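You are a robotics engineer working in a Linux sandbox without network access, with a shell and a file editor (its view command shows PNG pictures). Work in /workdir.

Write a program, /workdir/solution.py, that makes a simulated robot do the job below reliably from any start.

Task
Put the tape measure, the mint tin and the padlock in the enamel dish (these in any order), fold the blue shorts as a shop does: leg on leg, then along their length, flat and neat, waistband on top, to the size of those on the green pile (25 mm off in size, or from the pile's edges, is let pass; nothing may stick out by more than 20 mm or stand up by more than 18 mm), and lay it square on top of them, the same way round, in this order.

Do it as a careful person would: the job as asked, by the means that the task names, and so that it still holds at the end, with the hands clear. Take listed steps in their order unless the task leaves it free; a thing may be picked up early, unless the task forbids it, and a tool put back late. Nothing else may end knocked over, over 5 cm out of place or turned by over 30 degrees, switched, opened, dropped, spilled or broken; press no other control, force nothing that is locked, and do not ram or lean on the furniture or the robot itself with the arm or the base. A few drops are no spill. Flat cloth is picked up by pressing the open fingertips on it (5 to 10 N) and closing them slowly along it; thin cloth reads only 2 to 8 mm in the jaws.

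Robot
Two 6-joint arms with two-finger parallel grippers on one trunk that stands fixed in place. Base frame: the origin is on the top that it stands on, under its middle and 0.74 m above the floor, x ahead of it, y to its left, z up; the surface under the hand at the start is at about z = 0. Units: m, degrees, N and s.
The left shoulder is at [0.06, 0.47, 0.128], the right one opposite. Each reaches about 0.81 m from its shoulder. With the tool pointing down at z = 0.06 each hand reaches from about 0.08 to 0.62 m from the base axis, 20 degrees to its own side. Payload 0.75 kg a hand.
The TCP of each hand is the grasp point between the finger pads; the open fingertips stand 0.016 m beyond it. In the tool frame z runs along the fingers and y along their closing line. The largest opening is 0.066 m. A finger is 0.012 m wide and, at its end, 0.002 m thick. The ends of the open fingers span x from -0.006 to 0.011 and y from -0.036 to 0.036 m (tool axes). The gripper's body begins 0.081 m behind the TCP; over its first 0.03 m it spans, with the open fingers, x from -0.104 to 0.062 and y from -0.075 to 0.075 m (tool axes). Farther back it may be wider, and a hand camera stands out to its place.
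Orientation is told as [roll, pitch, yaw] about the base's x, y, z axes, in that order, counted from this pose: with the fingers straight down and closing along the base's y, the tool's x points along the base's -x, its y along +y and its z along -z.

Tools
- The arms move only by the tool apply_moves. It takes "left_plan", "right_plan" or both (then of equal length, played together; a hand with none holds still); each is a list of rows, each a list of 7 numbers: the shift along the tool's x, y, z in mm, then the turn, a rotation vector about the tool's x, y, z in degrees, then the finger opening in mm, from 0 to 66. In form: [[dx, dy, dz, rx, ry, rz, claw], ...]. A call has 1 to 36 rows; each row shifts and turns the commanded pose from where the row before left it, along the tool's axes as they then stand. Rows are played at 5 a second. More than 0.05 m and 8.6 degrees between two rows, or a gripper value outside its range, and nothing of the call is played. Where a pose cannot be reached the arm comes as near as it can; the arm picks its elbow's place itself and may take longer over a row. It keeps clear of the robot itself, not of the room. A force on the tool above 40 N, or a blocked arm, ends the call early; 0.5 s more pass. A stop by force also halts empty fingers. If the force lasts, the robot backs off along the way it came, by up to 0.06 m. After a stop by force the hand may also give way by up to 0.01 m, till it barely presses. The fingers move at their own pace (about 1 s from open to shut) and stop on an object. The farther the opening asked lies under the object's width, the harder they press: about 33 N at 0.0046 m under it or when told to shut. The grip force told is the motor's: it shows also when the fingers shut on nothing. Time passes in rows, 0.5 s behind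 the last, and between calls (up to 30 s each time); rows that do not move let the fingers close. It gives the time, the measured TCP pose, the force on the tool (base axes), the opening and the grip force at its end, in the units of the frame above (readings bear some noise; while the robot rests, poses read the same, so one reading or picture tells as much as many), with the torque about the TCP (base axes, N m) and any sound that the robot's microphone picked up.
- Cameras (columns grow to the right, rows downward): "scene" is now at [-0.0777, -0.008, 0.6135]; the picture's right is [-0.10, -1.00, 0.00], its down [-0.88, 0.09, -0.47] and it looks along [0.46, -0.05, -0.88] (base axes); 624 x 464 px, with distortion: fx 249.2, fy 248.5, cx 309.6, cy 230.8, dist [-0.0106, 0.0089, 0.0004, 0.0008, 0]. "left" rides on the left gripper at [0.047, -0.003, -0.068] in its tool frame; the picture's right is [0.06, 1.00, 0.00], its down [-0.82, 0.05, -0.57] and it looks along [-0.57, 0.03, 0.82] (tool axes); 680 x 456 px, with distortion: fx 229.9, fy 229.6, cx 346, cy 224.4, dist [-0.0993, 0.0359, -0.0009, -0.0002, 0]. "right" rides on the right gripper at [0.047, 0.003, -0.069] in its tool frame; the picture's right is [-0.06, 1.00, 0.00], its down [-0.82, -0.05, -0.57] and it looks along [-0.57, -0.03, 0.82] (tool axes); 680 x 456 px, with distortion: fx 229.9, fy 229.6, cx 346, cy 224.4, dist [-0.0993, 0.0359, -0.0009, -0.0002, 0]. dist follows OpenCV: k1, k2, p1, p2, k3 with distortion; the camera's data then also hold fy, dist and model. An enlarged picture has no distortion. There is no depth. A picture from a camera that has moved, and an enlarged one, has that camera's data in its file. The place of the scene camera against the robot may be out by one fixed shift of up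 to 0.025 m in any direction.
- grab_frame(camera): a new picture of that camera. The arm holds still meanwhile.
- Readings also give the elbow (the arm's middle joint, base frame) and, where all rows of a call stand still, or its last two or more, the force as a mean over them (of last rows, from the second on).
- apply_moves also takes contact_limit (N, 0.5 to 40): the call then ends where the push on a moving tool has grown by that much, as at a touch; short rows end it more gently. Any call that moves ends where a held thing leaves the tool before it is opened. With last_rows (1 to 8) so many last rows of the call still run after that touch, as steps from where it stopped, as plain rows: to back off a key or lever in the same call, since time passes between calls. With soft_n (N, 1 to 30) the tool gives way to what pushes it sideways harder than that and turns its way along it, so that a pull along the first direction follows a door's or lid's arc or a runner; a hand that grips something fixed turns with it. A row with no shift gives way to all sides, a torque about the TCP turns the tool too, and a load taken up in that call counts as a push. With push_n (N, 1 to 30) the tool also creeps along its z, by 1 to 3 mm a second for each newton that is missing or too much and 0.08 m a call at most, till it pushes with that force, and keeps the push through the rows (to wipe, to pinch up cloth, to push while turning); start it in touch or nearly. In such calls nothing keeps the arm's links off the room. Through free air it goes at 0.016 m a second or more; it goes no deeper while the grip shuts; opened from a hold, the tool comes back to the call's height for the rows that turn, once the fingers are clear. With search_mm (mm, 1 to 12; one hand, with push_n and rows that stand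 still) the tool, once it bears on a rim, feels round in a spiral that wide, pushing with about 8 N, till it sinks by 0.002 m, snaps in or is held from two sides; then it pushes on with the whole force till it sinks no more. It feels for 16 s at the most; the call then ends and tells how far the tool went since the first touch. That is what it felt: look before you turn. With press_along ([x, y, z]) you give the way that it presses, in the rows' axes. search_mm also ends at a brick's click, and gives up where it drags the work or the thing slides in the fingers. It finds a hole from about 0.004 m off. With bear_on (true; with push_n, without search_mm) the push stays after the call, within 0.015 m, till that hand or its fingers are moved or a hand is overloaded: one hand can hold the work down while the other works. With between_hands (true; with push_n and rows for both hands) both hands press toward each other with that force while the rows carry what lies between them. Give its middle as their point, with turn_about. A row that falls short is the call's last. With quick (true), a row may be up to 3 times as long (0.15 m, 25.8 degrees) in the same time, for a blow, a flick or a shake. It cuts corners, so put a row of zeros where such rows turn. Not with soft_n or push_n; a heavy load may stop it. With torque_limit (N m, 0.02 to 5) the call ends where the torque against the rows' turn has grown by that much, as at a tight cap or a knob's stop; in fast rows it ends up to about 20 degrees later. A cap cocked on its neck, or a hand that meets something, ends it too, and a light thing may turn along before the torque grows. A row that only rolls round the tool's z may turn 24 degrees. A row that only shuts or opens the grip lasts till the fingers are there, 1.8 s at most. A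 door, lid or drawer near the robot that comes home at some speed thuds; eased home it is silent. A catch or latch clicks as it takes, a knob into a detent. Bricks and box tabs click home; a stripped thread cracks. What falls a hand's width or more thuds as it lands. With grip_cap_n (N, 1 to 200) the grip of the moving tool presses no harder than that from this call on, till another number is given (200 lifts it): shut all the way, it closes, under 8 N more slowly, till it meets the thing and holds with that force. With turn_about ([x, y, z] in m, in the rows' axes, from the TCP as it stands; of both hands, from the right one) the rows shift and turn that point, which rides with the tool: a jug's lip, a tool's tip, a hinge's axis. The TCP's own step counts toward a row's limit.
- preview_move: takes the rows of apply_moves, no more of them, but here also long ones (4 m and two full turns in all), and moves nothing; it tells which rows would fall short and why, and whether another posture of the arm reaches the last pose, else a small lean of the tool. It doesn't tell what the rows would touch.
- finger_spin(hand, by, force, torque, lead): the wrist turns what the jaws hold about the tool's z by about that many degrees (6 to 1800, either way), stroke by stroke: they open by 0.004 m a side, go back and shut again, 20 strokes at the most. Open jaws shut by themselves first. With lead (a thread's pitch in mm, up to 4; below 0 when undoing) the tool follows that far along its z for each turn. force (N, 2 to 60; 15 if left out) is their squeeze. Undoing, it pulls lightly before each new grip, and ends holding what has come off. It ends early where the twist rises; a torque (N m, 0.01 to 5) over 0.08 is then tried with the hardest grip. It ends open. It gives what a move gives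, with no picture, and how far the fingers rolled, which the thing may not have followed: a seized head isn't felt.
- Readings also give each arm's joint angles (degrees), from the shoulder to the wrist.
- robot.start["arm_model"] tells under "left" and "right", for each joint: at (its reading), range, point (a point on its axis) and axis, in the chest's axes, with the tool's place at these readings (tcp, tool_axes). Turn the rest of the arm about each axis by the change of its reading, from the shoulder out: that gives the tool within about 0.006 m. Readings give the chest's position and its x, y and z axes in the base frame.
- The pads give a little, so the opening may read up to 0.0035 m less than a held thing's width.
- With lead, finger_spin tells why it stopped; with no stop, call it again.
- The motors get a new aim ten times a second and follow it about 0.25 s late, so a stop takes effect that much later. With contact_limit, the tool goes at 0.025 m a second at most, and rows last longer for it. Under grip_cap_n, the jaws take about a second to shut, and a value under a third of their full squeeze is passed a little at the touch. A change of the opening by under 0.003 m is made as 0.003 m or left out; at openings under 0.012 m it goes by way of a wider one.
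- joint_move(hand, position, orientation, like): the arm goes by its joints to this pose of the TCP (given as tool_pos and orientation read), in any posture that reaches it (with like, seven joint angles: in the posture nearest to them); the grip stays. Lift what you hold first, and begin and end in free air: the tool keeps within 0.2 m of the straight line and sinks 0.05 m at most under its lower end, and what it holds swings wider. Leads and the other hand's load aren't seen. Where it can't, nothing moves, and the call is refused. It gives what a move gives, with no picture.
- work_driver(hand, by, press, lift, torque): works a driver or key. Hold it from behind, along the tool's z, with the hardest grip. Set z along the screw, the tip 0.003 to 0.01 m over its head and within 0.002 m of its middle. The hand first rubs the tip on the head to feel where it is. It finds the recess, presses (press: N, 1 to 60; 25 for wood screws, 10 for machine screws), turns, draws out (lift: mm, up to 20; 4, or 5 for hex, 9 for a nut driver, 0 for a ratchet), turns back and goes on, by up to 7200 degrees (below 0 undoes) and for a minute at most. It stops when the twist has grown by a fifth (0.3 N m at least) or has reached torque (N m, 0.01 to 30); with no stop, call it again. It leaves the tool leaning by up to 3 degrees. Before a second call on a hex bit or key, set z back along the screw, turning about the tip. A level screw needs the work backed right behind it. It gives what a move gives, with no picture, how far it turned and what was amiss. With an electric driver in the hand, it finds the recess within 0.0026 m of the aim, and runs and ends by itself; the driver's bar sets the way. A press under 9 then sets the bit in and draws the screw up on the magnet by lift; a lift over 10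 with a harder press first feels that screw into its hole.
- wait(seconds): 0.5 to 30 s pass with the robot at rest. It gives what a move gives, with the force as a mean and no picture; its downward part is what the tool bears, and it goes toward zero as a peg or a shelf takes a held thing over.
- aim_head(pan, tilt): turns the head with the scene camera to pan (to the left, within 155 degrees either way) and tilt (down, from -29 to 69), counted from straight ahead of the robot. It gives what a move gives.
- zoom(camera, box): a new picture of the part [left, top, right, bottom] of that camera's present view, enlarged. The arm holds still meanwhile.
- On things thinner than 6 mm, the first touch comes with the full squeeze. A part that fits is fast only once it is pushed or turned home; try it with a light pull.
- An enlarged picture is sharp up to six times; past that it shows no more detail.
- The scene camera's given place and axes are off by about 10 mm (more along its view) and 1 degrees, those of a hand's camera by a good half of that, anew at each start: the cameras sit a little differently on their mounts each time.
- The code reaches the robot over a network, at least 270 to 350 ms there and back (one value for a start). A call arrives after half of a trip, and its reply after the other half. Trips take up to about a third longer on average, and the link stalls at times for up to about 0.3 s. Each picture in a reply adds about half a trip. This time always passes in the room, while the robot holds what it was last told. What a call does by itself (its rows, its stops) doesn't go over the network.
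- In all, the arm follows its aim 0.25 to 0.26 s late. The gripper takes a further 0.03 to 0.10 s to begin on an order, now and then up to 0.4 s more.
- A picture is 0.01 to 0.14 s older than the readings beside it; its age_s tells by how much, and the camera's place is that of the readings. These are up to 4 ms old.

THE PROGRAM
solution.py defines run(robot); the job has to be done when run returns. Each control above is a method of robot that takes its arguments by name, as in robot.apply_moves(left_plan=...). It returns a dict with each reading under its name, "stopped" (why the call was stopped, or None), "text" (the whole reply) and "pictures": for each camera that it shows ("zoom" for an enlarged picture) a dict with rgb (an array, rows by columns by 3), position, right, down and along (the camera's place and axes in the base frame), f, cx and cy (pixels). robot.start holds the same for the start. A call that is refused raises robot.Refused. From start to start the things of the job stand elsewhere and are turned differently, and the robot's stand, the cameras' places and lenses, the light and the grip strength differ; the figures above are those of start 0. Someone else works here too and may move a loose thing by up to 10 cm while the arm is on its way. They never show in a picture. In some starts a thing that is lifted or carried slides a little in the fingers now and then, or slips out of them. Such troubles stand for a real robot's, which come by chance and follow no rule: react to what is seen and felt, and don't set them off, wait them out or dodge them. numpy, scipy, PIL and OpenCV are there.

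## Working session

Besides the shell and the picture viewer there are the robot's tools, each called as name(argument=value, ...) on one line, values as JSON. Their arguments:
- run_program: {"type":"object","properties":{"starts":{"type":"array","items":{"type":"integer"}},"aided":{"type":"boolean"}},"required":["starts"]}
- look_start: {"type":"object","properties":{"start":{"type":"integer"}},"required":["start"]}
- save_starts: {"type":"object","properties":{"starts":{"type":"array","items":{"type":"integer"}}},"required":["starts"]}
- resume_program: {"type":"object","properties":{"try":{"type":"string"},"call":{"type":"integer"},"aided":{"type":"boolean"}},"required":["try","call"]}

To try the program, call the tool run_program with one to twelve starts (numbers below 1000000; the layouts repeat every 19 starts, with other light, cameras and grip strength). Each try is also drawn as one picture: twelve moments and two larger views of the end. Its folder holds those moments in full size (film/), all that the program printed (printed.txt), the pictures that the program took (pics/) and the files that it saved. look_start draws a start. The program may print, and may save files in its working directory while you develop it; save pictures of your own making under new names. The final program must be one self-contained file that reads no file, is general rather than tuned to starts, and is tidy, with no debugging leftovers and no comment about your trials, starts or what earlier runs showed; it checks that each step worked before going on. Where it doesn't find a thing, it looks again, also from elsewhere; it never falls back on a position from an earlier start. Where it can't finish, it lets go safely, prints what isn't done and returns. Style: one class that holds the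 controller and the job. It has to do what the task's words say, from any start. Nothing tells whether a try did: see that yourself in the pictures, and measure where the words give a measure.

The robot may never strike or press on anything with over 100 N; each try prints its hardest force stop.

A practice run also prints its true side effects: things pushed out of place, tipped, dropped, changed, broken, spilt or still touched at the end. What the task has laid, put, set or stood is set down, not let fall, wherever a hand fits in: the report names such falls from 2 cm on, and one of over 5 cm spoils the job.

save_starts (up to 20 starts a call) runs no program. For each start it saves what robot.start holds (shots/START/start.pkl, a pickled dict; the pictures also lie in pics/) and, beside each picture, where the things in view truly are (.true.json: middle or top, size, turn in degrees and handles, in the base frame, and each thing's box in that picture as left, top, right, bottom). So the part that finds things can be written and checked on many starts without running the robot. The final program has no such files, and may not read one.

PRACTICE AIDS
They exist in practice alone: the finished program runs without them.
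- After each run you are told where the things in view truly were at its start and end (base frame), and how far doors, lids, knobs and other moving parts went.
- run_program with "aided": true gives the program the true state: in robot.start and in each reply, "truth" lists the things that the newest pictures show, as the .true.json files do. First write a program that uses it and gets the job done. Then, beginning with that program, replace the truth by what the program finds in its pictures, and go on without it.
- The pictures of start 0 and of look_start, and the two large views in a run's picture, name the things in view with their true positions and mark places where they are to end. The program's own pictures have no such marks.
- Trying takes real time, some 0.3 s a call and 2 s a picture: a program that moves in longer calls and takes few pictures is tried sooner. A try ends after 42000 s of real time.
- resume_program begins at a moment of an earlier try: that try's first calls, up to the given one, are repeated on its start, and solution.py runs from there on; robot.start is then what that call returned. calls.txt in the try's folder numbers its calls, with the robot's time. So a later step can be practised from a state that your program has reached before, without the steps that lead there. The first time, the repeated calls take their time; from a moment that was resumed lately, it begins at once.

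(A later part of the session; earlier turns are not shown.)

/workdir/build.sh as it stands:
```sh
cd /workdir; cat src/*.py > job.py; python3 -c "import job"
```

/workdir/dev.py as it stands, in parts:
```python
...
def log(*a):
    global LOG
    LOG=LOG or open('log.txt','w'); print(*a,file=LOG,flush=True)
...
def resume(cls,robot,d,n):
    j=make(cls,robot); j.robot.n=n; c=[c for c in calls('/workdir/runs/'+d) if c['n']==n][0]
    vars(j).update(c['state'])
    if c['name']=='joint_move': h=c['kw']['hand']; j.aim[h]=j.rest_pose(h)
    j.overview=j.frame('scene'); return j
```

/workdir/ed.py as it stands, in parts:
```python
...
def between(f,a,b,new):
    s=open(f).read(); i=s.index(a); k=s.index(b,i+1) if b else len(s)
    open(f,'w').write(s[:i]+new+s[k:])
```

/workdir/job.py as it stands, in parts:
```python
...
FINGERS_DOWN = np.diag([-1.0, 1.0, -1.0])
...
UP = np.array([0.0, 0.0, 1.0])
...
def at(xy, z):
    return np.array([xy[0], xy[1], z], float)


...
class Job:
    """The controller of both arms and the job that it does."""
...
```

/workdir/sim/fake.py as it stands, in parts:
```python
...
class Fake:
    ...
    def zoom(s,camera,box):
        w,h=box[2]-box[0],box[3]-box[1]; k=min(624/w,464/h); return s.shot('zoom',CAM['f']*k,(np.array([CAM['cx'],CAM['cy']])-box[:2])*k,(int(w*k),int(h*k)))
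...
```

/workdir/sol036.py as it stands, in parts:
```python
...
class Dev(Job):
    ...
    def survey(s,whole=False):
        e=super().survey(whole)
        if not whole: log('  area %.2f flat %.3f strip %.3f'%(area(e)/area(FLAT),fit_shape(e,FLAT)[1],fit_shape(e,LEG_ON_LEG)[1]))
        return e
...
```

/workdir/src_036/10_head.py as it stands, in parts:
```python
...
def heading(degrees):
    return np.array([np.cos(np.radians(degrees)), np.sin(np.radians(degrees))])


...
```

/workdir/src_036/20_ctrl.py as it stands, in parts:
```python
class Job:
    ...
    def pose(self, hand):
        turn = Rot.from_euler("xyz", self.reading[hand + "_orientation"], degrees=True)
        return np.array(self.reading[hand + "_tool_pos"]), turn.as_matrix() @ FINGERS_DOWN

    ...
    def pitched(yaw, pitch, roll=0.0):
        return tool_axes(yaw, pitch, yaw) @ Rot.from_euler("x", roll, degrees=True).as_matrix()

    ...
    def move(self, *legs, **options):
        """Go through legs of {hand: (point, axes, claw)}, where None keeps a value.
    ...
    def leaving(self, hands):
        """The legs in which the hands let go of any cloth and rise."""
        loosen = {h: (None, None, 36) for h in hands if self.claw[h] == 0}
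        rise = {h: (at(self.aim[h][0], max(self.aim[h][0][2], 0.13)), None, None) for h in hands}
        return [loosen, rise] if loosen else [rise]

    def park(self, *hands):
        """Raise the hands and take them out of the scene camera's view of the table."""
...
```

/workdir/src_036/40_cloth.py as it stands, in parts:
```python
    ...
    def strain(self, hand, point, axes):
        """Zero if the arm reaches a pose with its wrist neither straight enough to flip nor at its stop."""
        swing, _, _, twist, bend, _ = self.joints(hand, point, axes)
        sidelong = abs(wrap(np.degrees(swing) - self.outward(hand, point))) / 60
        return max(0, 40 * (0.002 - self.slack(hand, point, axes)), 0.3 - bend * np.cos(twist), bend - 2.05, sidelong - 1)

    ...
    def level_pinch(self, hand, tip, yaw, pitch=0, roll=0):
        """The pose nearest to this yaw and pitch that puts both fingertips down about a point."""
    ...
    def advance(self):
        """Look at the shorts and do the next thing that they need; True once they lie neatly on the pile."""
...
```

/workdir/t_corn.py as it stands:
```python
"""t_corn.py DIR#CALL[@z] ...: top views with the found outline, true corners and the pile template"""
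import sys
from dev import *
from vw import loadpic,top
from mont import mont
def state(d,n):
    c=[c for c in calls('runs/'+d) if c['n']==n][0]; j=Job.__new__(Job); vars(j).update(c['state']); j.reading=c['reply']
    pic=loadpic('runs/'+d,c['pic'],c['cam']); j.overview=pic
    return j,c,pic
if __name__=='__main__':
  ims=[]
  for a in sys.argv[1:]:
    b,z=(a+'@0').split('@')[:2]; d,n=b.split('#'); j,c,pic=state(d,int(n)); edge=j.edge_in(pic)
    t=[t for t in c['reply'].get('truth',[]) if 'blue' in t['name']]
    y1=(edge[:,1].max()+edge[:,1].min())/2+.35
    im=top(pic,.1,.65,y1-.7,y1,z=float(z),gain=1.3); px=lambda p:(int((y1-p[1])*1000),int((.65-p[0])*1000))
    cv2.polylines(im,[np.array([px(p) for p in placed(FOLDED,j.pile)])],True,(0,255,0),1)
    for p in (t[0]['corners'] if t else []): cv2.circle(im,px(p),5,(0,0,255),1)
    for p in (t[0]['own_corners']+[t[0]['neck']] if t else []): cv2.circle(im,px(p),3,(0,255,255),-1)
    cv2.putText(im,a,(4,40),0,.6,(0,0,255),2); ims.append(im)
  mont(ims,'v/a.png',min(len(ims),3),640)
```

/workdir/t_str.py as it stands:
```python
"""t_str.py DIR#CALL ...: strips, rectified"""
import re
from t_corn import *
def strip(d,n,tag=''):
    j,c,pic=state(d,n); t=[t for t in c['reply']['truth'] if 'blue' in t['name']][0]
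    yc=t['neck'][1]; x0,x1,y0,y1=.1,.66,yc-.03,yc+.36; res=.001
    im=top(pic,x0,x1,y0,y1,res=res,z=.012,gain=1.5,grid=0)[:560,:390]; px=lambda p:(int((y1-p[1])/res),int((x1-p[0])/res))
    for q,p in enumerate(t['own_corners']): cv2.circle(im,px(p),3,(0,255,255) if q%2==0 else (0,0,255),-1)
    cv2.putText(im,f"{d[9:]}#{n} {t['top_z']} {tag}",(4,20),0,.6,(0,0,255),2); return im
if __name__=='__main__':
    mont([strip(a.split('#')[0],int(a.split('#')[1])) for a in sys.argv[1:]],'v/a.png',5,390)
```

View /workdir/v/a.png

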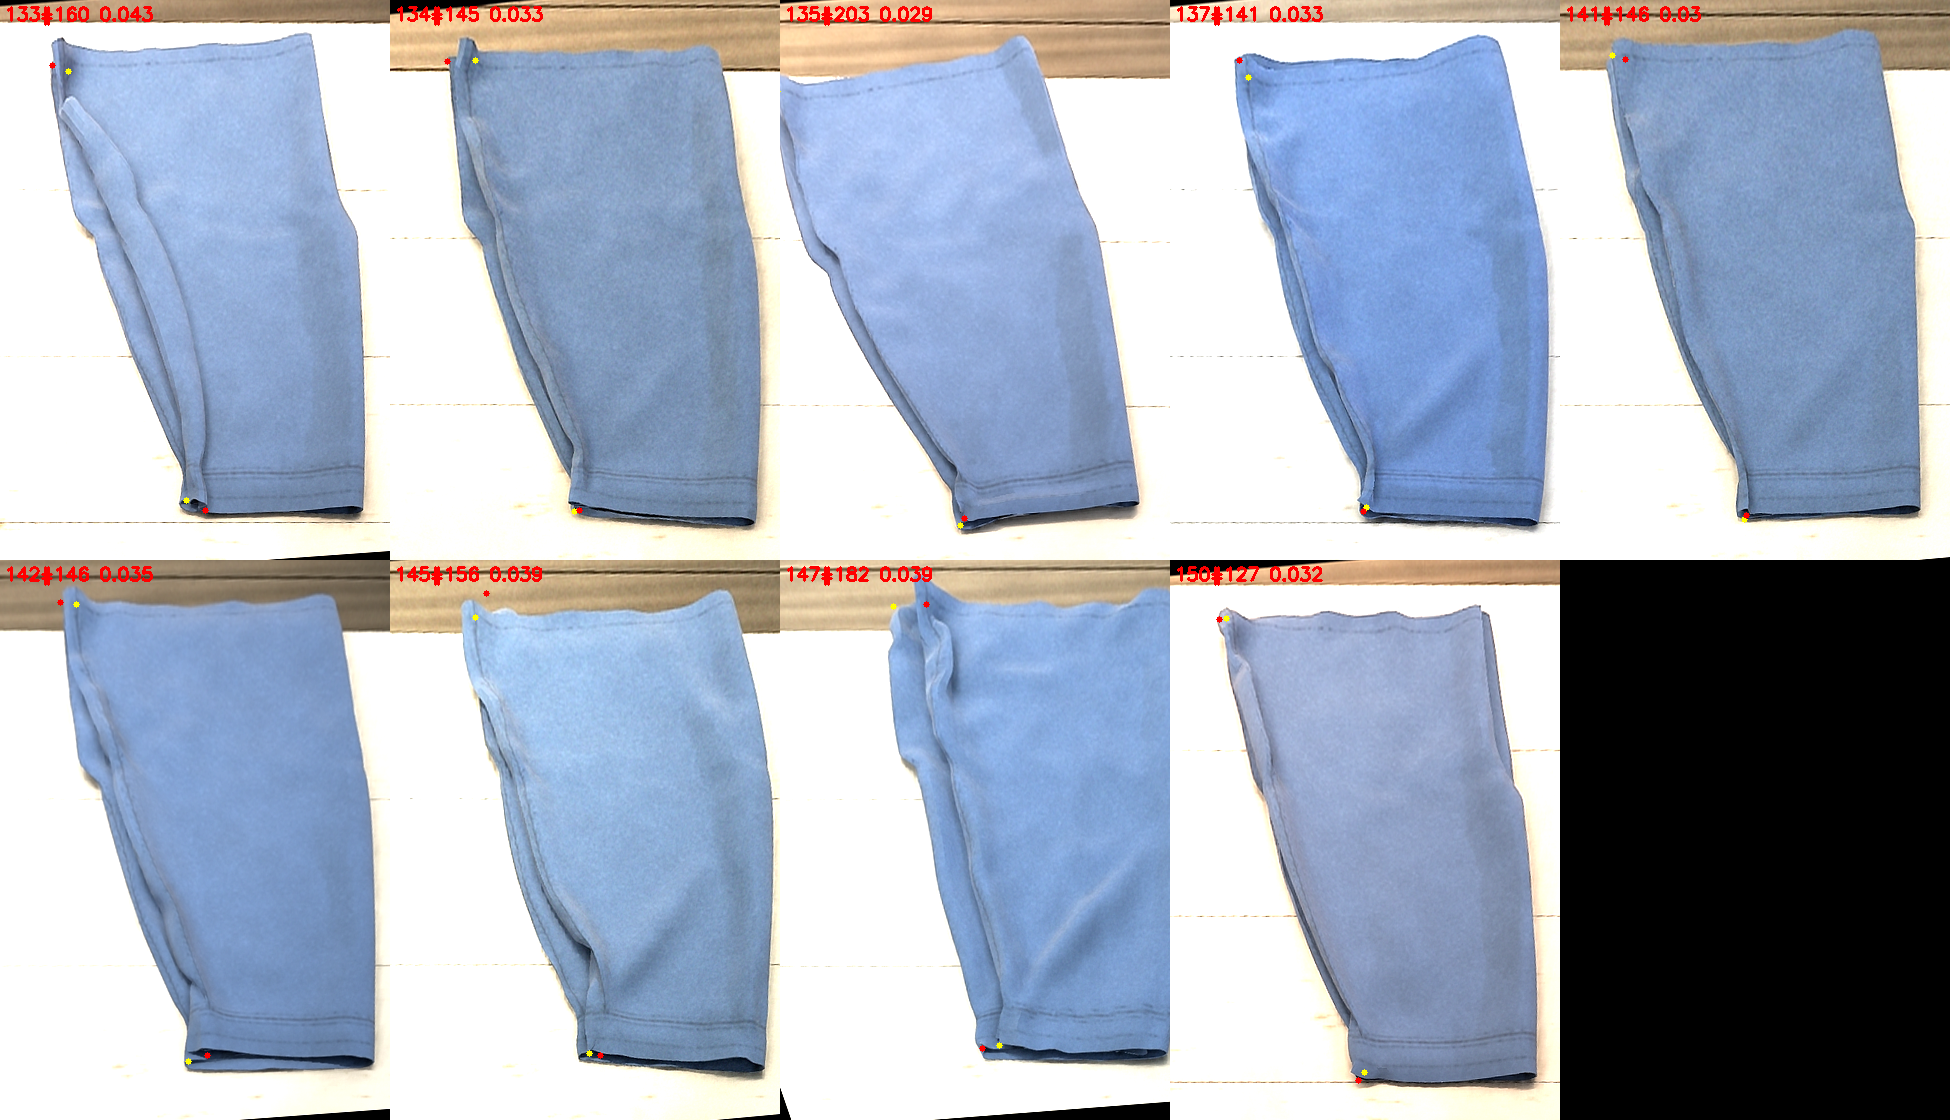

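```bash
cd /workdir && export OMP_NUM_THREADS=1; python - <<'E'
from ed import *
between('src/40_cloth.py','''        self.smooth(np.linspace''','''    def push_pile''','''        self.smooth(np.linspace(goals["left"][:2], goals["right"][:2], 7)[[3, 1, 5]])

    def smooth(self, spots):
        """Turn out the upper leg's side seam: one finger holds the cloth down while the other opens over it."""
        out = at(heading(105), 0)
        for spot in spots:
            point, axes = self.level_pinch("left", at(spot, 0.008) - 0.045 * out, 15)
            self.move(*self.leaving(["left"]), {"left": (point + 0.06 * UP, axes, 0)},
                      {"left": (point, None, None), "speed": 0.14})
            self.move({"left": (None, None, None), "rows": 2}, {"left": (point + 0.033 * out, None, 66), "rows": 5},
                      push_n=3, press_along=(-UP @ axes).tolist())
            self.aim["left"] = self.pose("left")[0], axes
        self.park("left")

''')
E
sh build.sh; cat > lab10.py <<'E'
import sys; sys.path.insert(0,'/workdir')
from dev import *
from sol036 import Dev,Stop
class Lab(Dev):
    def view(s,p,yaw=-80):
        a=s.pitched(yaw,45); p=np.array(p)
        s.move({'left':(p+.08*UP,a,66)},{'left':(p,a,66)}); s.robot.zoom(camera='left',box=[100,90,580,360]); s.park('left')
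    def smooth(s,spots):
        s.park('left'); log('== before smoothing'); s.survey(); s.view((.36,.27,.06))
        Job.smooth(s,spots[:1]); s.survey(); Job.smooth(s,spots[1:]); s.view((.36,.27,.06))
def go(robot,d,n,cls=Lab):
    j=resume(cls,robot,d,n); j.slip=j.redo=0
    try:
        for _ in range(2): j.advance()
    except Exception: log(traceback.format_exc()); print(traceback.format_exc()[-300:])
E
cat > solution.py <<'E'
import sys; sys.path.insert(0,'/workdir')
from lab10 import *
def run(robot): go(robot,'036_start133',141)
E
grep -E "^#14[0-5] " runs/036_start133/log.txt | cut -c1-90; sed -n 138,146p runs/036_start133/calls.txt | cut -c1-100; python - <<'E'
from solution import *
j=Job.__new__(Job)
for p in [(.2,-.04),(.36,0),(.52,.06),(.55,.06)]:
    pt,a=j.level_pinch('left',at(p,.008),15); print(p,Rot.from_matrix(a@FINGERS_DOWN).as_euler('xyz',degrees=True).round())
print(j.strain('left',np.array((.36,.27,.06)),j.pitched(-80,45)), j.strain('left',np.array((.36,.27,.14)),j.pitched(-80,45)))
E
```

```text
#142 find_pile 168_zoom.png ([[0.565, -0.205, 0.006], [0.587, 0.371, 0.015], [0.117, 0.29,
#143 survey 169_scene.png ([[0.565, -0.205, 0.006], [0.587, 0.371, 0.015], [0.117, 0.29, 0
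#144 survey 170_zoom.png ([[0.565, -0.205, 0.006], [0.587, 0.371, 0.015], [0.117, 0.29, 0.
#145 front_sign 171_zoom.png ([[0.565, -0.205, 0.006], [0.587, 0.371, 0.015], [0.117, 0.29
138 241.7 s apply_moves
139 243.2 s apply_moves
140 246.7 s joint_move
141 249.6 s joint_move
142 249.9 s zoom
143 250.4 s grab_frame
144 250.9 s zoom
145 251.5 s zoom
146 257.0 s apply_moves
(0.2, -0.04) [ 0.  0. 15.]
(0.36, 0) [ 0.  0. 15.]
(0.52, 0.06) [  0. -18.  15.]
(0.55, 0.06) [ -0. -27.  15.]
0 0
```

resume_program(try="036_start133", call=141, aided=true)

```text
start 133: the program ran to its end; ended at 408 s after 73 calls; force stops 0; side effects: line pairs was pushed out of place; picture: runs/037_start133/film.png
truly, at the start (base frame, m): tape measure middle [0.599, -0.27, 0.01], turned 73.0 degrees; pocket dish top [0.31, -0.36, 0.004], turned 90.0 degrees; mint tin middle [0.535, -0.19, 0.009], turned -136.0 degrees; padlock middle [0.454, -0.405, 0.008], turned -123.0 degrees; blue shorts middle [0.348, 0.095, 0.029], its own corners (two of the hem, then the upper outer ends) [[0.425, 0.04, 0.008], [0.425, 0.157, 0.001], [0.272, 0.11, 0.002], [0.384, 0.003, 0.005]], the middle of its top edge [0.278, 0.004, 0.002], 20% lying open; folded green shorts middle [0.416, 0.495, 0.024], turned 107.0 degrees; folded green shorts middle [0.422, 0.498, 0.008], turned 105.0 degrees; enamel dish middle [0.31, -0.36, 0.013], turned 90.0 degrees
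truly, at the end (base frame, m): tape measure middle [0.282, -0.339, 0.014], turned -180.0 degrees; pocket dish top [0.311, -0.36, 0.004], turned 90.0 degrees; mint tin middle [0.353, -0.366, 0.013], turned -87.0 degrees; padlock middle [0.284, -0.387, 0.012], turned 92.0 degrees; blue shorts middle [0.398, 0.31, 0.043], its own corners (two of the hem, then the upper outer ends) [[0.371, 0.486, 0.033], [0.352, 0.49, 0.043], [0.253, 0.371, 0.049], [0.257, 0.372, 0.061]], the middle of its top edge [0.23, 0.199, 0.04], 31% lying open; enamel dish middle [0.311, -0.36, 0.013], turned 90.0 degrees; clay flower pot middle [-0.11, 0.62, 0.05], turned 90.0 degrees; folded green shorts middle [0.387, 0.328, 0.024], turned 81.0 degrees; folded green shorts middle [0.392, 0.327, 0.008], turned 80.0 degrees
```

```bash
cd /workdir; grep -vE "park|find_pile|scene.png|push_pile" runs/037_start133/log.txt | cut -c1-200 | head -70
```

```text
#145 survey 176_zoom.png ([[0.565, -0.205, 0.006], [0.587, 0.371, 0.015], [0.117, 0.29, 0.019], [0.097, -0.077, 0.007]], [0.099, 0.119, 0.002], 0.96, 0.026)
  area 0.97 flat 0.015 strip 0.239
#146 front_sign 177_zoom.png ([[0.565, -0.205, 0.006], [0.587, 0.371, 0.015], [0.117, 0.29, 0.019], [0.097, -0.077, 0.007]], [0.099, 0.119, 0.002], 0.96, 0.026)
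  > front_sign [] 0.031180843710899353
  > seam_ends [] {'left': array([ 0.1159, -0.0821]), 'right': array([ 0.5323, -0.2028])}
#147 257.4|12 pinch l p=[ 0.118 -0.073  0.019] e=[ 3.  1. -1.] F=[0.0, -2.7, 11.0] w=33.9 
#147 257.4|12 pinch r p=[ 0.53  -0.201  0.018] e=[-1. -3. -2.] F=[-0.4, -0.1, 9.8] w=36.0 
#148 259.4|27 pinch l p=[ 0.118 -0.062  0.019] e=[ 1. -1. -1.] F=[0.9, -5.3, 9.3] w=6.0 
#148 259.4|27 pinch r p=[ 0.53  -0.189  0.019] e=[-1. -4. -1.] F=[-4.2, -0.5, 5.4] w=2.4 
  > side_lane [] -0.19
#149 264.3|73 carry l p=[ 0.15  -0.239  0.162] e=[ 10.   5. -10.] F=[-0.3, 8.2, -1.3] w=4.5 
#149 264.3|73 carry r p=[ 0.545 -0.384  0.292] e=[-1.  4. -4.] F=[-7.6, 0.3, -4.8] w=2.4 
#151 survey 183_zoom.png ([[0.567, -0.378, 0.294], [0.608, 0.1, 0.014], [0.164, -0.009, 0.019], [0.133, -0.257, 0.151]], [0.142, -0.176, 0.002], 0.71, 0.302)
  > seam_ends [] {'left': array([ 0.1727, -0.0051]), 'right': array([0.5704, 0.1049])}
#152 269.9|122 carry l p=[ 0.167 -0.008  0.033] e=[-4.  3. -7.] F=[0.0, -3.6, -1.7] w=4.5 
#152 269.9|122 carry r p=[0.562 0.07  0.035] e=[ -0.  -6. -12.] F=[-5.9, -7.0, 0.8] w=2.1 
#153 271.1|137 settle l p=[ 0.171 -0.005  0.03 ] e=[-4.  3. -5.] F=[0.6, -3.2, -0.5] w=4.5 
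#153 271.1|137 settle r p=[0.562 0.088 0.025] e=[  0.  -6. -10.] F=[-6.3, -6.6, 1.7] w=2.1 
#154 277.0|195 stroke_out l p=[ 0.172 -0.004  0.029] e=[-3.  4. -6.] F=[0.0, -2.5, 1.1] w=16.5 
#154 277.0|195 stroke_out r p=[0.561 0.091 0.026] e=[-1. -3. -9.] F=[-2.6, -4.6, 2.2] w=16.2 
#155 278.4|211 settle l p=[0.166 0.042 0.028] e=[-3.  3. -5.] F=[0.0, -4.1, -1.8] w=16.5 
#155 278.4|211 settle r p=[0.557 0.114 0.026] e=[ 5. -6. -5.] F=[0.8, 1.1, 1.0] w=16.2 
== before smoothing
#161 survey 194_zoom.png ([[0.604, 0.138, 0.021], [0.598, 0.142, 0.013], [0.16, -0.002, 0.012], [0.151, -0.014, 0.022]], [0.151, -0.176, 0.004], 0.47, 0.037)
  area 0.48 flat 0.249 strip 0.012
#162 291.9|245 fold_legs l p=[0.359 0.273 0.058] e=[-1.  3. -2.] F=[1.1, 0.6, 1.1] w=65.7 
#163 fold_legs 196_zoom.png ([[0.604, 0.138, 0.021], [0.598, 0.142, 0.013], [0.16, -0.002, 0.012], [0.151, -0.014, 0.022]], [0.151, -0.176, 0.004], 0.47, 0.037)
#166 301.1|257 smooth l p=[0.383 0.    0.019] e=[ 0.  2. -5.] F=[1.2, -2.2, 9.1] w=0.0 
#167 303.3|288 smooth l p=[0.373 0.029 0.02 ] e=[-2. -1. -4.] F=[3.9, -6.9, 3.7] w=65.7 
#171 survey 205_zoom.png ([[0.604, 0.139, 0.022], [0.598, 0.142, 0.013], [0.159, -0.002, 0.012], [0.15, -0.012, 0.023]], [0.151, -0.176, 0.004], 0.47, 0.036)
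  area 0.48 flat 0.248 strip 0.010
#172 314.1|315 smooth l p=[ 0.252 -0.036  0.02 ] e=[ 1.  3. -4.] F=[0.5, 0.5, 4.2] w=0.0 
#173 316.3|342 smooth l p=[ 0.242 -0.007  0.02 ] e=[-0. -1. -4.] F=[1.8, -6.7, 4.7] w=66.0 
#174 319.7|363 smooth l p=[0.506 0.034 0.023] e=[-3.  1.  1.] F=[0.7, -0.5, 2.2] w=0.0 
#175 322.0|387 smooth l p=[0.498 0.063 0.023] e=[-2. -2.  0.] F=[4.2, -7.1, 4.6] w=65.7 
#178 329.8|404 fold_legs l p=[0.359 0.272 0.058] e=[-1.  2. -2.] F=[0.5, -0.1, 1.9] w=65.7 
#179 fold_legs 214_zoom.png ([[0.604, 0.137, 0.021], [0.598, 0.141, 0.013], [0.157, 0.004, 0.011], [0.148, -0.003, 0.025]], [0.146, -0.169, 0.004], 0.48, 0.032)
#183 survey 218_zoom.png ([[0.604, 0.137, 0.021], [0.598, 0.141, 0.013], [0.157, 0.004, 0.011], [0.148, -0.003, 0.025]], [0.146, -0.169, 0.004], 0.48, 0.032)
  area 0.48 flat 0.251 strip 0.010
  > plan_push [] Push(spot=array([0.125, 0.31 ]), square=-97, skew=6, length=0.135)
  > plan_push [] Push(spot=array([0.1906, 0.3019]), square=-97, skew=0, length=0.123)
#196 survey 232_zoom.png ([[0.604, 0.137, 0.021], [0.598, 0.141, 0.013], [0.157, 0.004, 0.011], [0.148, -0.003, 0.025]], [0.146, -0.169, 0.004], 0.48, 0.032)
  area 0.48 flat 0.251 strip 0.010
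== strip (array([ 0.1494, -0.1792]), 2.0431823066629042) 0.01 pile (array([0.2237, 0.1946]), -9.101455648590276)
#197 368.2|456 pinch l p=[0.402 0.092 0.018] e=[ 1.  4. -2.] F=[-0.8, 1.4, 8.6] w=45.9 
#197 368.2|456 pinch r p=[ 0.403 -0.164  0.018] e=[ 0. -3. -3.] F=[0.3, 0.9, 3.4] w=38.1 
#198 370.6|492 pinch l p=[0.405 0.079 0.021] e=[3. 4. 0.] F=[-2.2, 4.2, 9.1] w=6.0 
#198 370.6|492 pinch r p=[ 0.402 -0.152  0.019] e=[-0. -5. -2.] F=[-3.2, -3.6, 8.9] w=10.8 
#199 374.2|536 carry l p=[0.316 0.086 0.32 ] e=[  3.  -2. -19.] F=[0.4, -0.2, -3.0] w=3.3 
#199 374.2|536 carry r p=[ 0.317 -0.157  0.331] e=[  3.   1. -14.] F=[1.3, 0.4, -3.2] w=7.8 
#200 378.3|584 carry l p=[0.26  0.456 0.341] e=[-2. -2. -3.] F=[-1.6, -3.1, -3.0] w=3.3 
#200 378.3|584 carry r p=[0.223 0.207 0.32 ] e=[  1.   1. -18.] F=[-2.8, -7.8, -3.6] w=3.3 
#201 381.4|619 carry l p=[0.332 0.445 0.189] e=[-6. -1. -2.] F=[-3.4, -2.2, -1.0] w=3.3 
#201 381.4|619 carry r p=[0.287 0.197 0.191] e=[ -4.  -1. -15.] F=[-3.0, -6.0, -2.8] w=3.3 
#202 384.1|658 carry l p=[0.5   0.419 0.081] e=[-6. -0. -5.] F=[-4.1, -1.5, 0.2] w=3.3 
#202 384.1|658 carry r p=[0.447 0.171 0.081] e=[-11.   1. -16.] F=[-5.5, -6.0, 0.9] w=3.3 
#203 385.6|681 settle l p=[0.526 0.417 0.061] e=[-6.  1. -5.] F=[-5.4, -1.7, 0.5] w=3.3 
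#203 385.6|681 settle r p=[0.475 0.169 0.061] e=[-13.   3. -14.] F=[-5.0, -3.7, 2.6] w=3.3 
#204 overhang 241_zoom.png ([[0.371, 0.486, 0.033], [0.351, 0.49, 0.043], [0.253, 0.371, 0.049], [0.256, 0.373, 0.062]], [0.231, 0.2, 0.042], 0.3, 0.068)
== overhang held [-0.0003 -0.0066  0.0122 -0.0019]
#205 392.3|778 stroke_out l p=[0.526 0.418 0.06 ] e=[-6.  1. -6.] F=[-0.9, 0.1, -0.8] w=16.2 
#205 392.3|778 stroke_out r p=[0.48  0.166 0.061] e=[ -9.   1. -14.] F=[-3.8, -3.9, 1.7] w=16.2 
#206 394.0|799 settle l p=[0.536 0.46  0.062] e=[-3. -3. -5.] F=[-4.3, -2.1, 1.2] w=16.2 
#206 394.0|799 settle r p=[0.474 0.117 0.046] e=[ -5.  -1. -28.] F=[4.6, 4.6, -3.4] w=16.2 
#210 overhang 247_zoom.png ([[0.371, 0.486, 0.033], [0.352, 0.49, 0.043], [0.253, 0.371, 0.049], [0.257, 0.372, 0.061]], [0.23, 0.199, 0.04], 0.31, 0.071)
== overhang free [-0.0005 -0.0046  0.0026 -0.003 ]
== accepted True
#211 404.3|812 advance l p=[0.43  0.609 0.083] e=[-2.  2. -2.] F=[-0.6, 1.1, 0.9] w=65.7 
#212 advance 249_zoom.png ([[0.371, 0.486, 0.033], [0.352, 0.49, 0.043], [0.253, 0.371, 0.049], [0.257, 0.372, 0.061]], [0.23, 0.199, 0.04], 0.31, 0.071)
```

```bash
cd /workdir && export OMP_NUM_THREADS=1; python - <<'E'
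from t_str import *
d='037_start133'
a=np.hstack([strip(d,n) for n in (161,171,183)])
def raw(n,w,flip=True):
    j,c,pic=state(d,n); im=pic['raw']['rgb'][...,::-1].copy(); im=im[::-1,::-1] if flip else im
    return cv2.resize(im,(w,int(w*im.shape[0]/im.shape[1])),interpolation=cv2.INTER_AREA)
b=raw(210,int(560*1.3),False); b=cv2.resize(b,(int(560*b.shape[1]/b.shape[0]),560))
r1=np.hstack([a,b]); r2=[raw(n,640) for n in (163,179,212)]; h=max(i.shape[0] for i in r2)
r2=np.hstack([cv2.copyMakeBorder(i,0,h-i.shape[0],0,0,0) for i in r2]); W=max(r1.shape[1],r2.shape[1])
cv2.imwrite('v/a.png',np.vstack([cv2.copyMakeBorder(r,0,0,0,W-r.shape[1],0) for r in (r1,r2)]))
E
```

```text
(no output)
```

View /workdir/v/a.png

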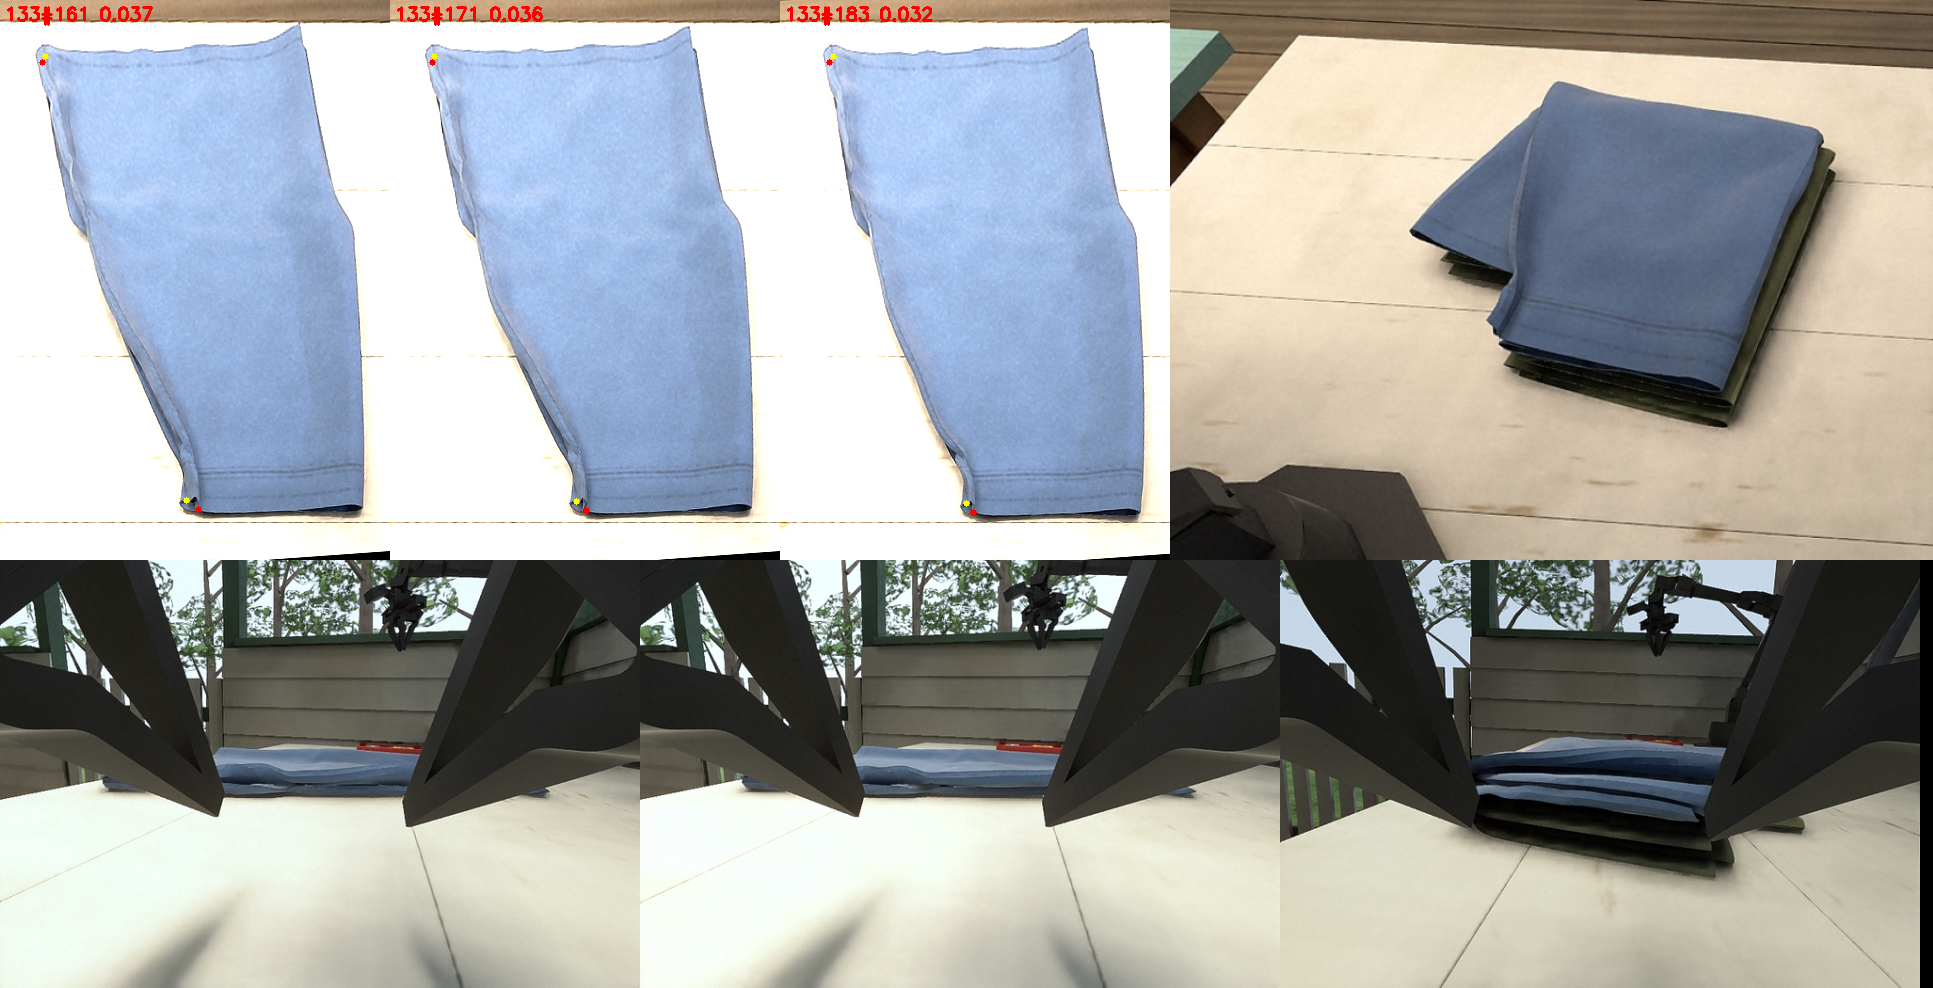

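```bash
cd /workdir && ls && wc -l src/*.py job.py && cat src/10_head.py
```

```text
__pycache__
brief.sh
build.sh
cal1.py
dev.py
e1.py
e34a.py
e34b.py
e34c.py
e34d.py
e34e.py
e34f.py
e35a.py
e36a.py
ed.py
film.py
job.py
lab1.py
lab10.py
lab2.py
lab3.py
lab4.py
lab5.py
lab6.py
lab7.py
lab8.py
lab9.py
layouts.json
lib0.py
mont.py
pick.py
pics
runs
shots
show.sh
sim
sol007.py
sol011.py
sol012.py
sol015.py
sol033.py
sol034.py
sol035.py
sol036.py
solution.py
src
src_011
src_015
src_024
src_029
src_032
src_033
src_034
src_035
src_036
start0
t_band.py
t_band2.py
t_corn.py
t_dish.py
t_face.py
t_fric.py
t_grip.py
t_heap.py
t_holds.py
t_k.py
t_meas.py
t_mid.py
t_ol.py
t_pf.py
t_pinch.py
t_pk.py
t_pl.py
t_pl2.py
t_pl3.py
t_pl4.py
t_pm.py
t_push.py
t_round.py
t_slack.py
t_st.py
t_str.py
t_things.py
t_trip.sh
t_w.py
t_wid.py
v
vw.py
   234 src/10_head.py
   229 src/20_ctrl.py
   165 src/30_things.py
   661 src/40_cloth.py
     3 src/90_run.py
  1292 job.py
  2584 total
"""Put three small things in the dish, then spread, fold and stack the blue shorts."""
from collections import namedtuple
from itertools import product

import cv2
import numpy as np
from scipy import ndimage
from scipy.optimize import least_squares
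from scipy.spatial import cKDTree
from scipy.spatial.transform import Rotation as Rot

HANDS = ("left", "right")
SIDE = {"left": 1, "right": -1}
OTHER = {"left": "right", "right": "left"}
SHOULDER = {h: np.array([0.06, 0.47 * SIDE[h], 0.128]) for h in HANDS}
UPPER_ARM, FOREARM, WRIST, FARTHEST = 0.3058, 0.300, 0.200, 0.783
FINGERS_DOWN = np.diag([-1.0, 1.0, -1.0])
TIP = 0.016
UP = np.array([0.0, 0.0, 1.0])
ROW_S = 0.2
# The part of the table that the camera's own post hides.
POST = [(0.06, 0.05, 0), (0.06, -0.05, 0), (-0.14, -0.10, 0), (-0.14, 0.10, 0)]
REST_POSTURE = {"left": [-49, -20, 0, 110, 0, 92, -80], "right": [-11, -19, 0, 97, 0, 103, -42]}

# Colour, size (across the grip, along it, height) and corner radius.
DISH_SIZE, DISH_FLOOR = (0.160, 0.125, 0.025), 0.004
LOOKS = {
    "padlock": ("yellow", (0.036, 0.032, 0.016), 0.003),
    "mint tin": ("mint", (0.036, 0.058, 0.018), 0.005),
    "tape measure": ("yellow", (0.046, 0.046, 0.020), 0.012),
    "dish": ("red", DISH_SIZE, 0.025),
}
# Places in the dish: along it, across it, and the direction of the grip.
SLOTS = {"padlock": (-0.016, -0.027, 90), "mint tin": (0.041, 0.0, 0), "tape measure": (-0.030, 0.024, 0)}

# Outlines of the shorts, counted from the middle of the waist: along the legs, and to the left.
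LENGTH = 0.48
SIDE_SEAM = np.array([(0, 0.187), (0.045, 0.187), (0.085, 0.212), (0.16, 0.244), (0.22, 0.263),
                      (0.278, 0.278), (0.36, 0.293), (LENGTH, 0.308)])
INSEAM = np.array([(LENGTH, 0.05), (0.29, 0)])
LEG_ON_LEG = np.vstack([SIDE_SEAM, INSEAM, (0, 0)])
FLAT = np.vstack([LEG_ON_LEG[:-1], LEG_ON_LEG[-3::-1] * (1, -1)])
FOLDED_LENGTH = 0.278
FOLDED = np.array([(0, 0), (0, 0.193), (0.045, 0.193), (0.083, 0.212), (0.088, 0.315), (0.22, 0.298),
                   (FOLDED_LENGTH, 0.280), (FOLDED_LENGTH, 0)])
PILE_TOP = 0.032
EDGE_STEP = 0.004
# Where the second fold lies, counted from the waist, and where the first is held, counted from the hem.
FOLD_AT, ABOVE_HEM = 0.256, 0.045
# How far a hand follows its outer finger while they close on an edge.
CLOSING_SHIFT = 0.013
# The pile's middle, and how far from there its weight rests.
PILE_MIDDLE, PILE_SPREAD = np.array([0.133, 0.149]), 0.122
# The stretches of its right and left side that can be pushed, each with the bearing square to it.
PILE_SIDES = [((0.055, 0), (0.211, 0), 90), ((0.230, 0.297), (0.125, 0.310), -97)]
# Places of the pile: clear of the spread shorts, and within reach of both hands.
PILE_ASIDE, PILE_AT_HAND = (np.array([0.245, 0.430]), 0), (np.array([0.186, 0.198]), -10)
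# The way of the second fold onto the pile, hems first: short of its end, and above the pile.
LANDING = [[(0.256, 0.29)], [(0.256, 0.22), (0.186, 0.15)], [(0.078, 0.09), (0.015, 0.045)]]
# How far each hand leans inward meanwhile, so that the pinched edge does not curl up.
FOLD_LEAN = {"left": 55, "right": 20}
# Where the hands end when they lay the shorts out.
NEAR, WAIST_AT, SPREAD_LANE, FOLDING_LANE = 0.135, 0.122, 0.04, 0.09
# The way that the waist faces when the shorts are laid across the table.
ACROSS = -105
# The pull that stretches them, how fast each newton of it parts the hands, and the widest hold.
TENSION, CREEP, WIDEST = 7, 0.0056, 0.56

# So many two-handed rounds are tried before the shorts are shaken out by one hand.
PATIENCE = 6

# What the jaws read at the least on one layer of cloth, and on both legs.
ONE_LAYER, BOTH_LEGS = 0.0003, 0.0028

# Where to pinch, the hand's turn, its opening, the side of the fingers on which the cloth lies (0 for both),
# and how much cloth it has to catch.
Grip = namedtuple("Grip", "point yaw opening side least", defaults=[54, 0, ONE_LAYER])
# Where to push the pile, the bearing square to its side there, how far off that bearing, and how far.
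Push = namedtuple("Push", "spot square skew length")


class Unfinished(Exception):
    """A step of the job cannot be completed."""


class Setback(Exception):
    """A move with the cloth went wrong, and it has to be looked at again."""


def unit(v):
    v = np.asarray(v, float)
    return v / max(np.linalg.norm(v), 1e-12)


def heading(degrees):
    return np.array([np.cos(np.radians(degrees)), np.sin(np.radians(degrees))])


def bearing(v):
    return np.degrees(np.arctan2(v[1], v[0]))


def wrap(degrees, period=360):
    return (degrees + period / 2) % period - period / 2


def turned(points, degrees):
    c, s = heading(degrees)
    return np.asarray(points, float) @ np.array([[c, s], [-s, c]])


def at(xy, z):
    return np.array([xy[0], xy[1], z], float)


def tool_axes(yaw, lean=0.0, toward=0.0):
    """Fingers down and turned by yaw, then leaned so that they point toward a bearing."""
    axis = at(heading(toward - 90), 0)
    turn = Rot.from_rotvec(np.radians(lean) * axis) * Rot.from_euler("z", yaw, degrees=True)
    return turn.as_matrix() @ FINGERS_DOWN


def project(pic, points):
    local = (np.reshape(points, (-1, 3)) - pic["position"]) @ pic["axes"].T
    flat = local[:, :2] / np.maximum(local[:, 2:], 1e-3)
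    r2 = np.minimum((flat ** 2).sum(1, keepdims=True), 9)
    return flat * (1 + pic["dist"][0] * r2 + pic["dist"][1] * r2 ** 2) * pic["focal"] + pic["centre"]


def on_plane(pic, pixels, z=0.0):
    """Where the rays through these pixels meet the level z."""
    bent = flat = (np.reshape(pixels, (-1, 2)) - pic["centre"]) / pic["focal"]
    for _ in range(6):
        r2 = (flat ** 2).sum(1, keepdims=True)
        flat = bent / (1 + pic["dist"][0] * r2 + pic["dist"][1] * r2 ** 2)
    rays = np.c_[flat, np.ones(len(flat))] @ pic["axes"]
    return (pic["position"] + rays * ((z - pic["position"][2]) / rays[:, 2])[:, None])[:, :2]


def colour_mask(rgb, colour):
    """Pixels of a colour, in a picture that is balanced so that the table is white."""
    r, g, b = np.moveaxis(rgb + 0.02, -1, 0)
    rules = {
        "blue": lambda: (b > 1.33 * r) & (b > 1.12 * g),
        "red": lambda: (r > 1.7 * g) & (g < 1.45 * b),
        "yellow": lambda: (r > 1.9 * b) & (g > 1.5 * b) & (r > g),
        "mint": lambda: (g > 1.35 * r) & (g > 0.97 * b) & (b > r),
        "olive": lambda: (g > 1.15 * b) & (g > 0.96 * r) & (r > 1.05 * b),
    }
    return cv2.morphologyEx(rules[colour]().astype(np.uint8), cv2.MORPH_OPEN, np.ones((3, 3)))


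def outlines(mask):
    """Outer contours of a mask, the largest first."""
    found = cv2.findContours(mask, cv2.RETR_EXTERNAL, cv2.CHAIN_APPROX_NONE)[0]
    return [c[:, 0] for c in sorted(found, key=cv2.contourArea, reverse=True) if len(c) > 12]


def area(points):
    return cv2.contourArea(np.float32(points))


def centroid(outline):
    moments = cv2.moments(np.float32(outline) * 1000)
    return np.array([moments["m10"], moments["m01"]]) / max(moments["m00"], 1) / 1000


def depth_in(outline, point):
    """How far a point lies inside an outline; negative outside it."""
    return cv2.pointPolygonTest(np.float32(outline), (float(point[0]), float(point[1])), True)


def distance(a, b):
    return np.linalg.norm(np.subtract(a, b), axis=-1)


def placed(points, place):
    """Points of a thing's own frame in the base frame; place is its origin and turn."""
    return place[0] + turned(points, place[1])


def within(points, place):
    return turned(np.subtract(points, place[0]), -place[1])


def resampled(outline):
    """An outline as evenly spaced points, counterclockwise."""
    closed = np.vstack([outline, outline[:1]])
    run = np.r_[0, np.cumsum(distance(closed[1:], closed[:-1]))]
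    points = np.array([np.interp(np.arange(0, run[-1], EDGE_STEP), run, c) for c in closed.T]).T
    return points if cv2.contourArea(np.float32(points), True) > 0 else points[::-1]


def inward(edge, span):
    """For each point of an edge, the direction into the shape."""
    chord = np.roll(edge, -span, 0) - np.roll(edge, span, 0)
    return turned(chord / np.maximum(distance(chord, 0), 1e-9)[:, None], 90)


def fit_shape(edge, shape):
    """The place of a shape that suits an edge best, and the widest gaps that remain."""
    model = resampled(shape)
    model_tree, edge_tree = cKDTree(model), cKDTree(edge)
    fits = []
    for yaw in (-30, 0, 30):
        place = centroid(edge) - turned(centroid(model), yaw), yaw
        for _ in range(16):
            (out, nearest), (back, seen) = model_tree.query(within(edge, place)), edge_tree.query(placed(model, place))
            gaps, own, real = np.r_[out, back], np.r_[model[nearest], model], np.r_[edge, edge[seen]]
            weight = 1 / (0.005 + gaps)
            own_mean, real_mean = weight @ own / weight.sum(), weight @ real / weight.sum()
            m = (own - own_mean).T * weight @ (real - real_mean)
            yaw = bearing((m[0, 0] + m[1, 1], m[0, 1] - m[1, 0]))
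            place = real_mean - turned(own_mean, yaw), yaw
        fits.append((gaps.mean(), place, np.percentile(gaps, 97)))
    return min(fits, key=lambda fit: fit[0])[1:]


def pushed(place, push, part=1):
    """The place of the pile after a part of a push, which takes it along an arc."""
    length, way = part * push.length, push.square + push.skew
    turn = np.degrees(length * (push.spot - PILE_MIDDLE) @ heading(way - 90) / PILE_SPREAD ** 2)
    middle = PILE_MIDDLE + length * np.sinc(turn / 360) * heading(way + turn / 2)
    return placed(middle - turned(PILE_MIDDLE, turn), place), place[1] + turn


def centred(place):
    """A place of the pile as the x and y of its middle, and its turn."""
    return np.r_[placed(PILE_MIDDLE, place), place[1]]


def mismatch(place, goal, tolerance):
    """How far apart two places of the pile are, in tolerances of x, y and turn."""
    return np.linalg.norm((centred(place) - centred(goal)) / tolerance)
```

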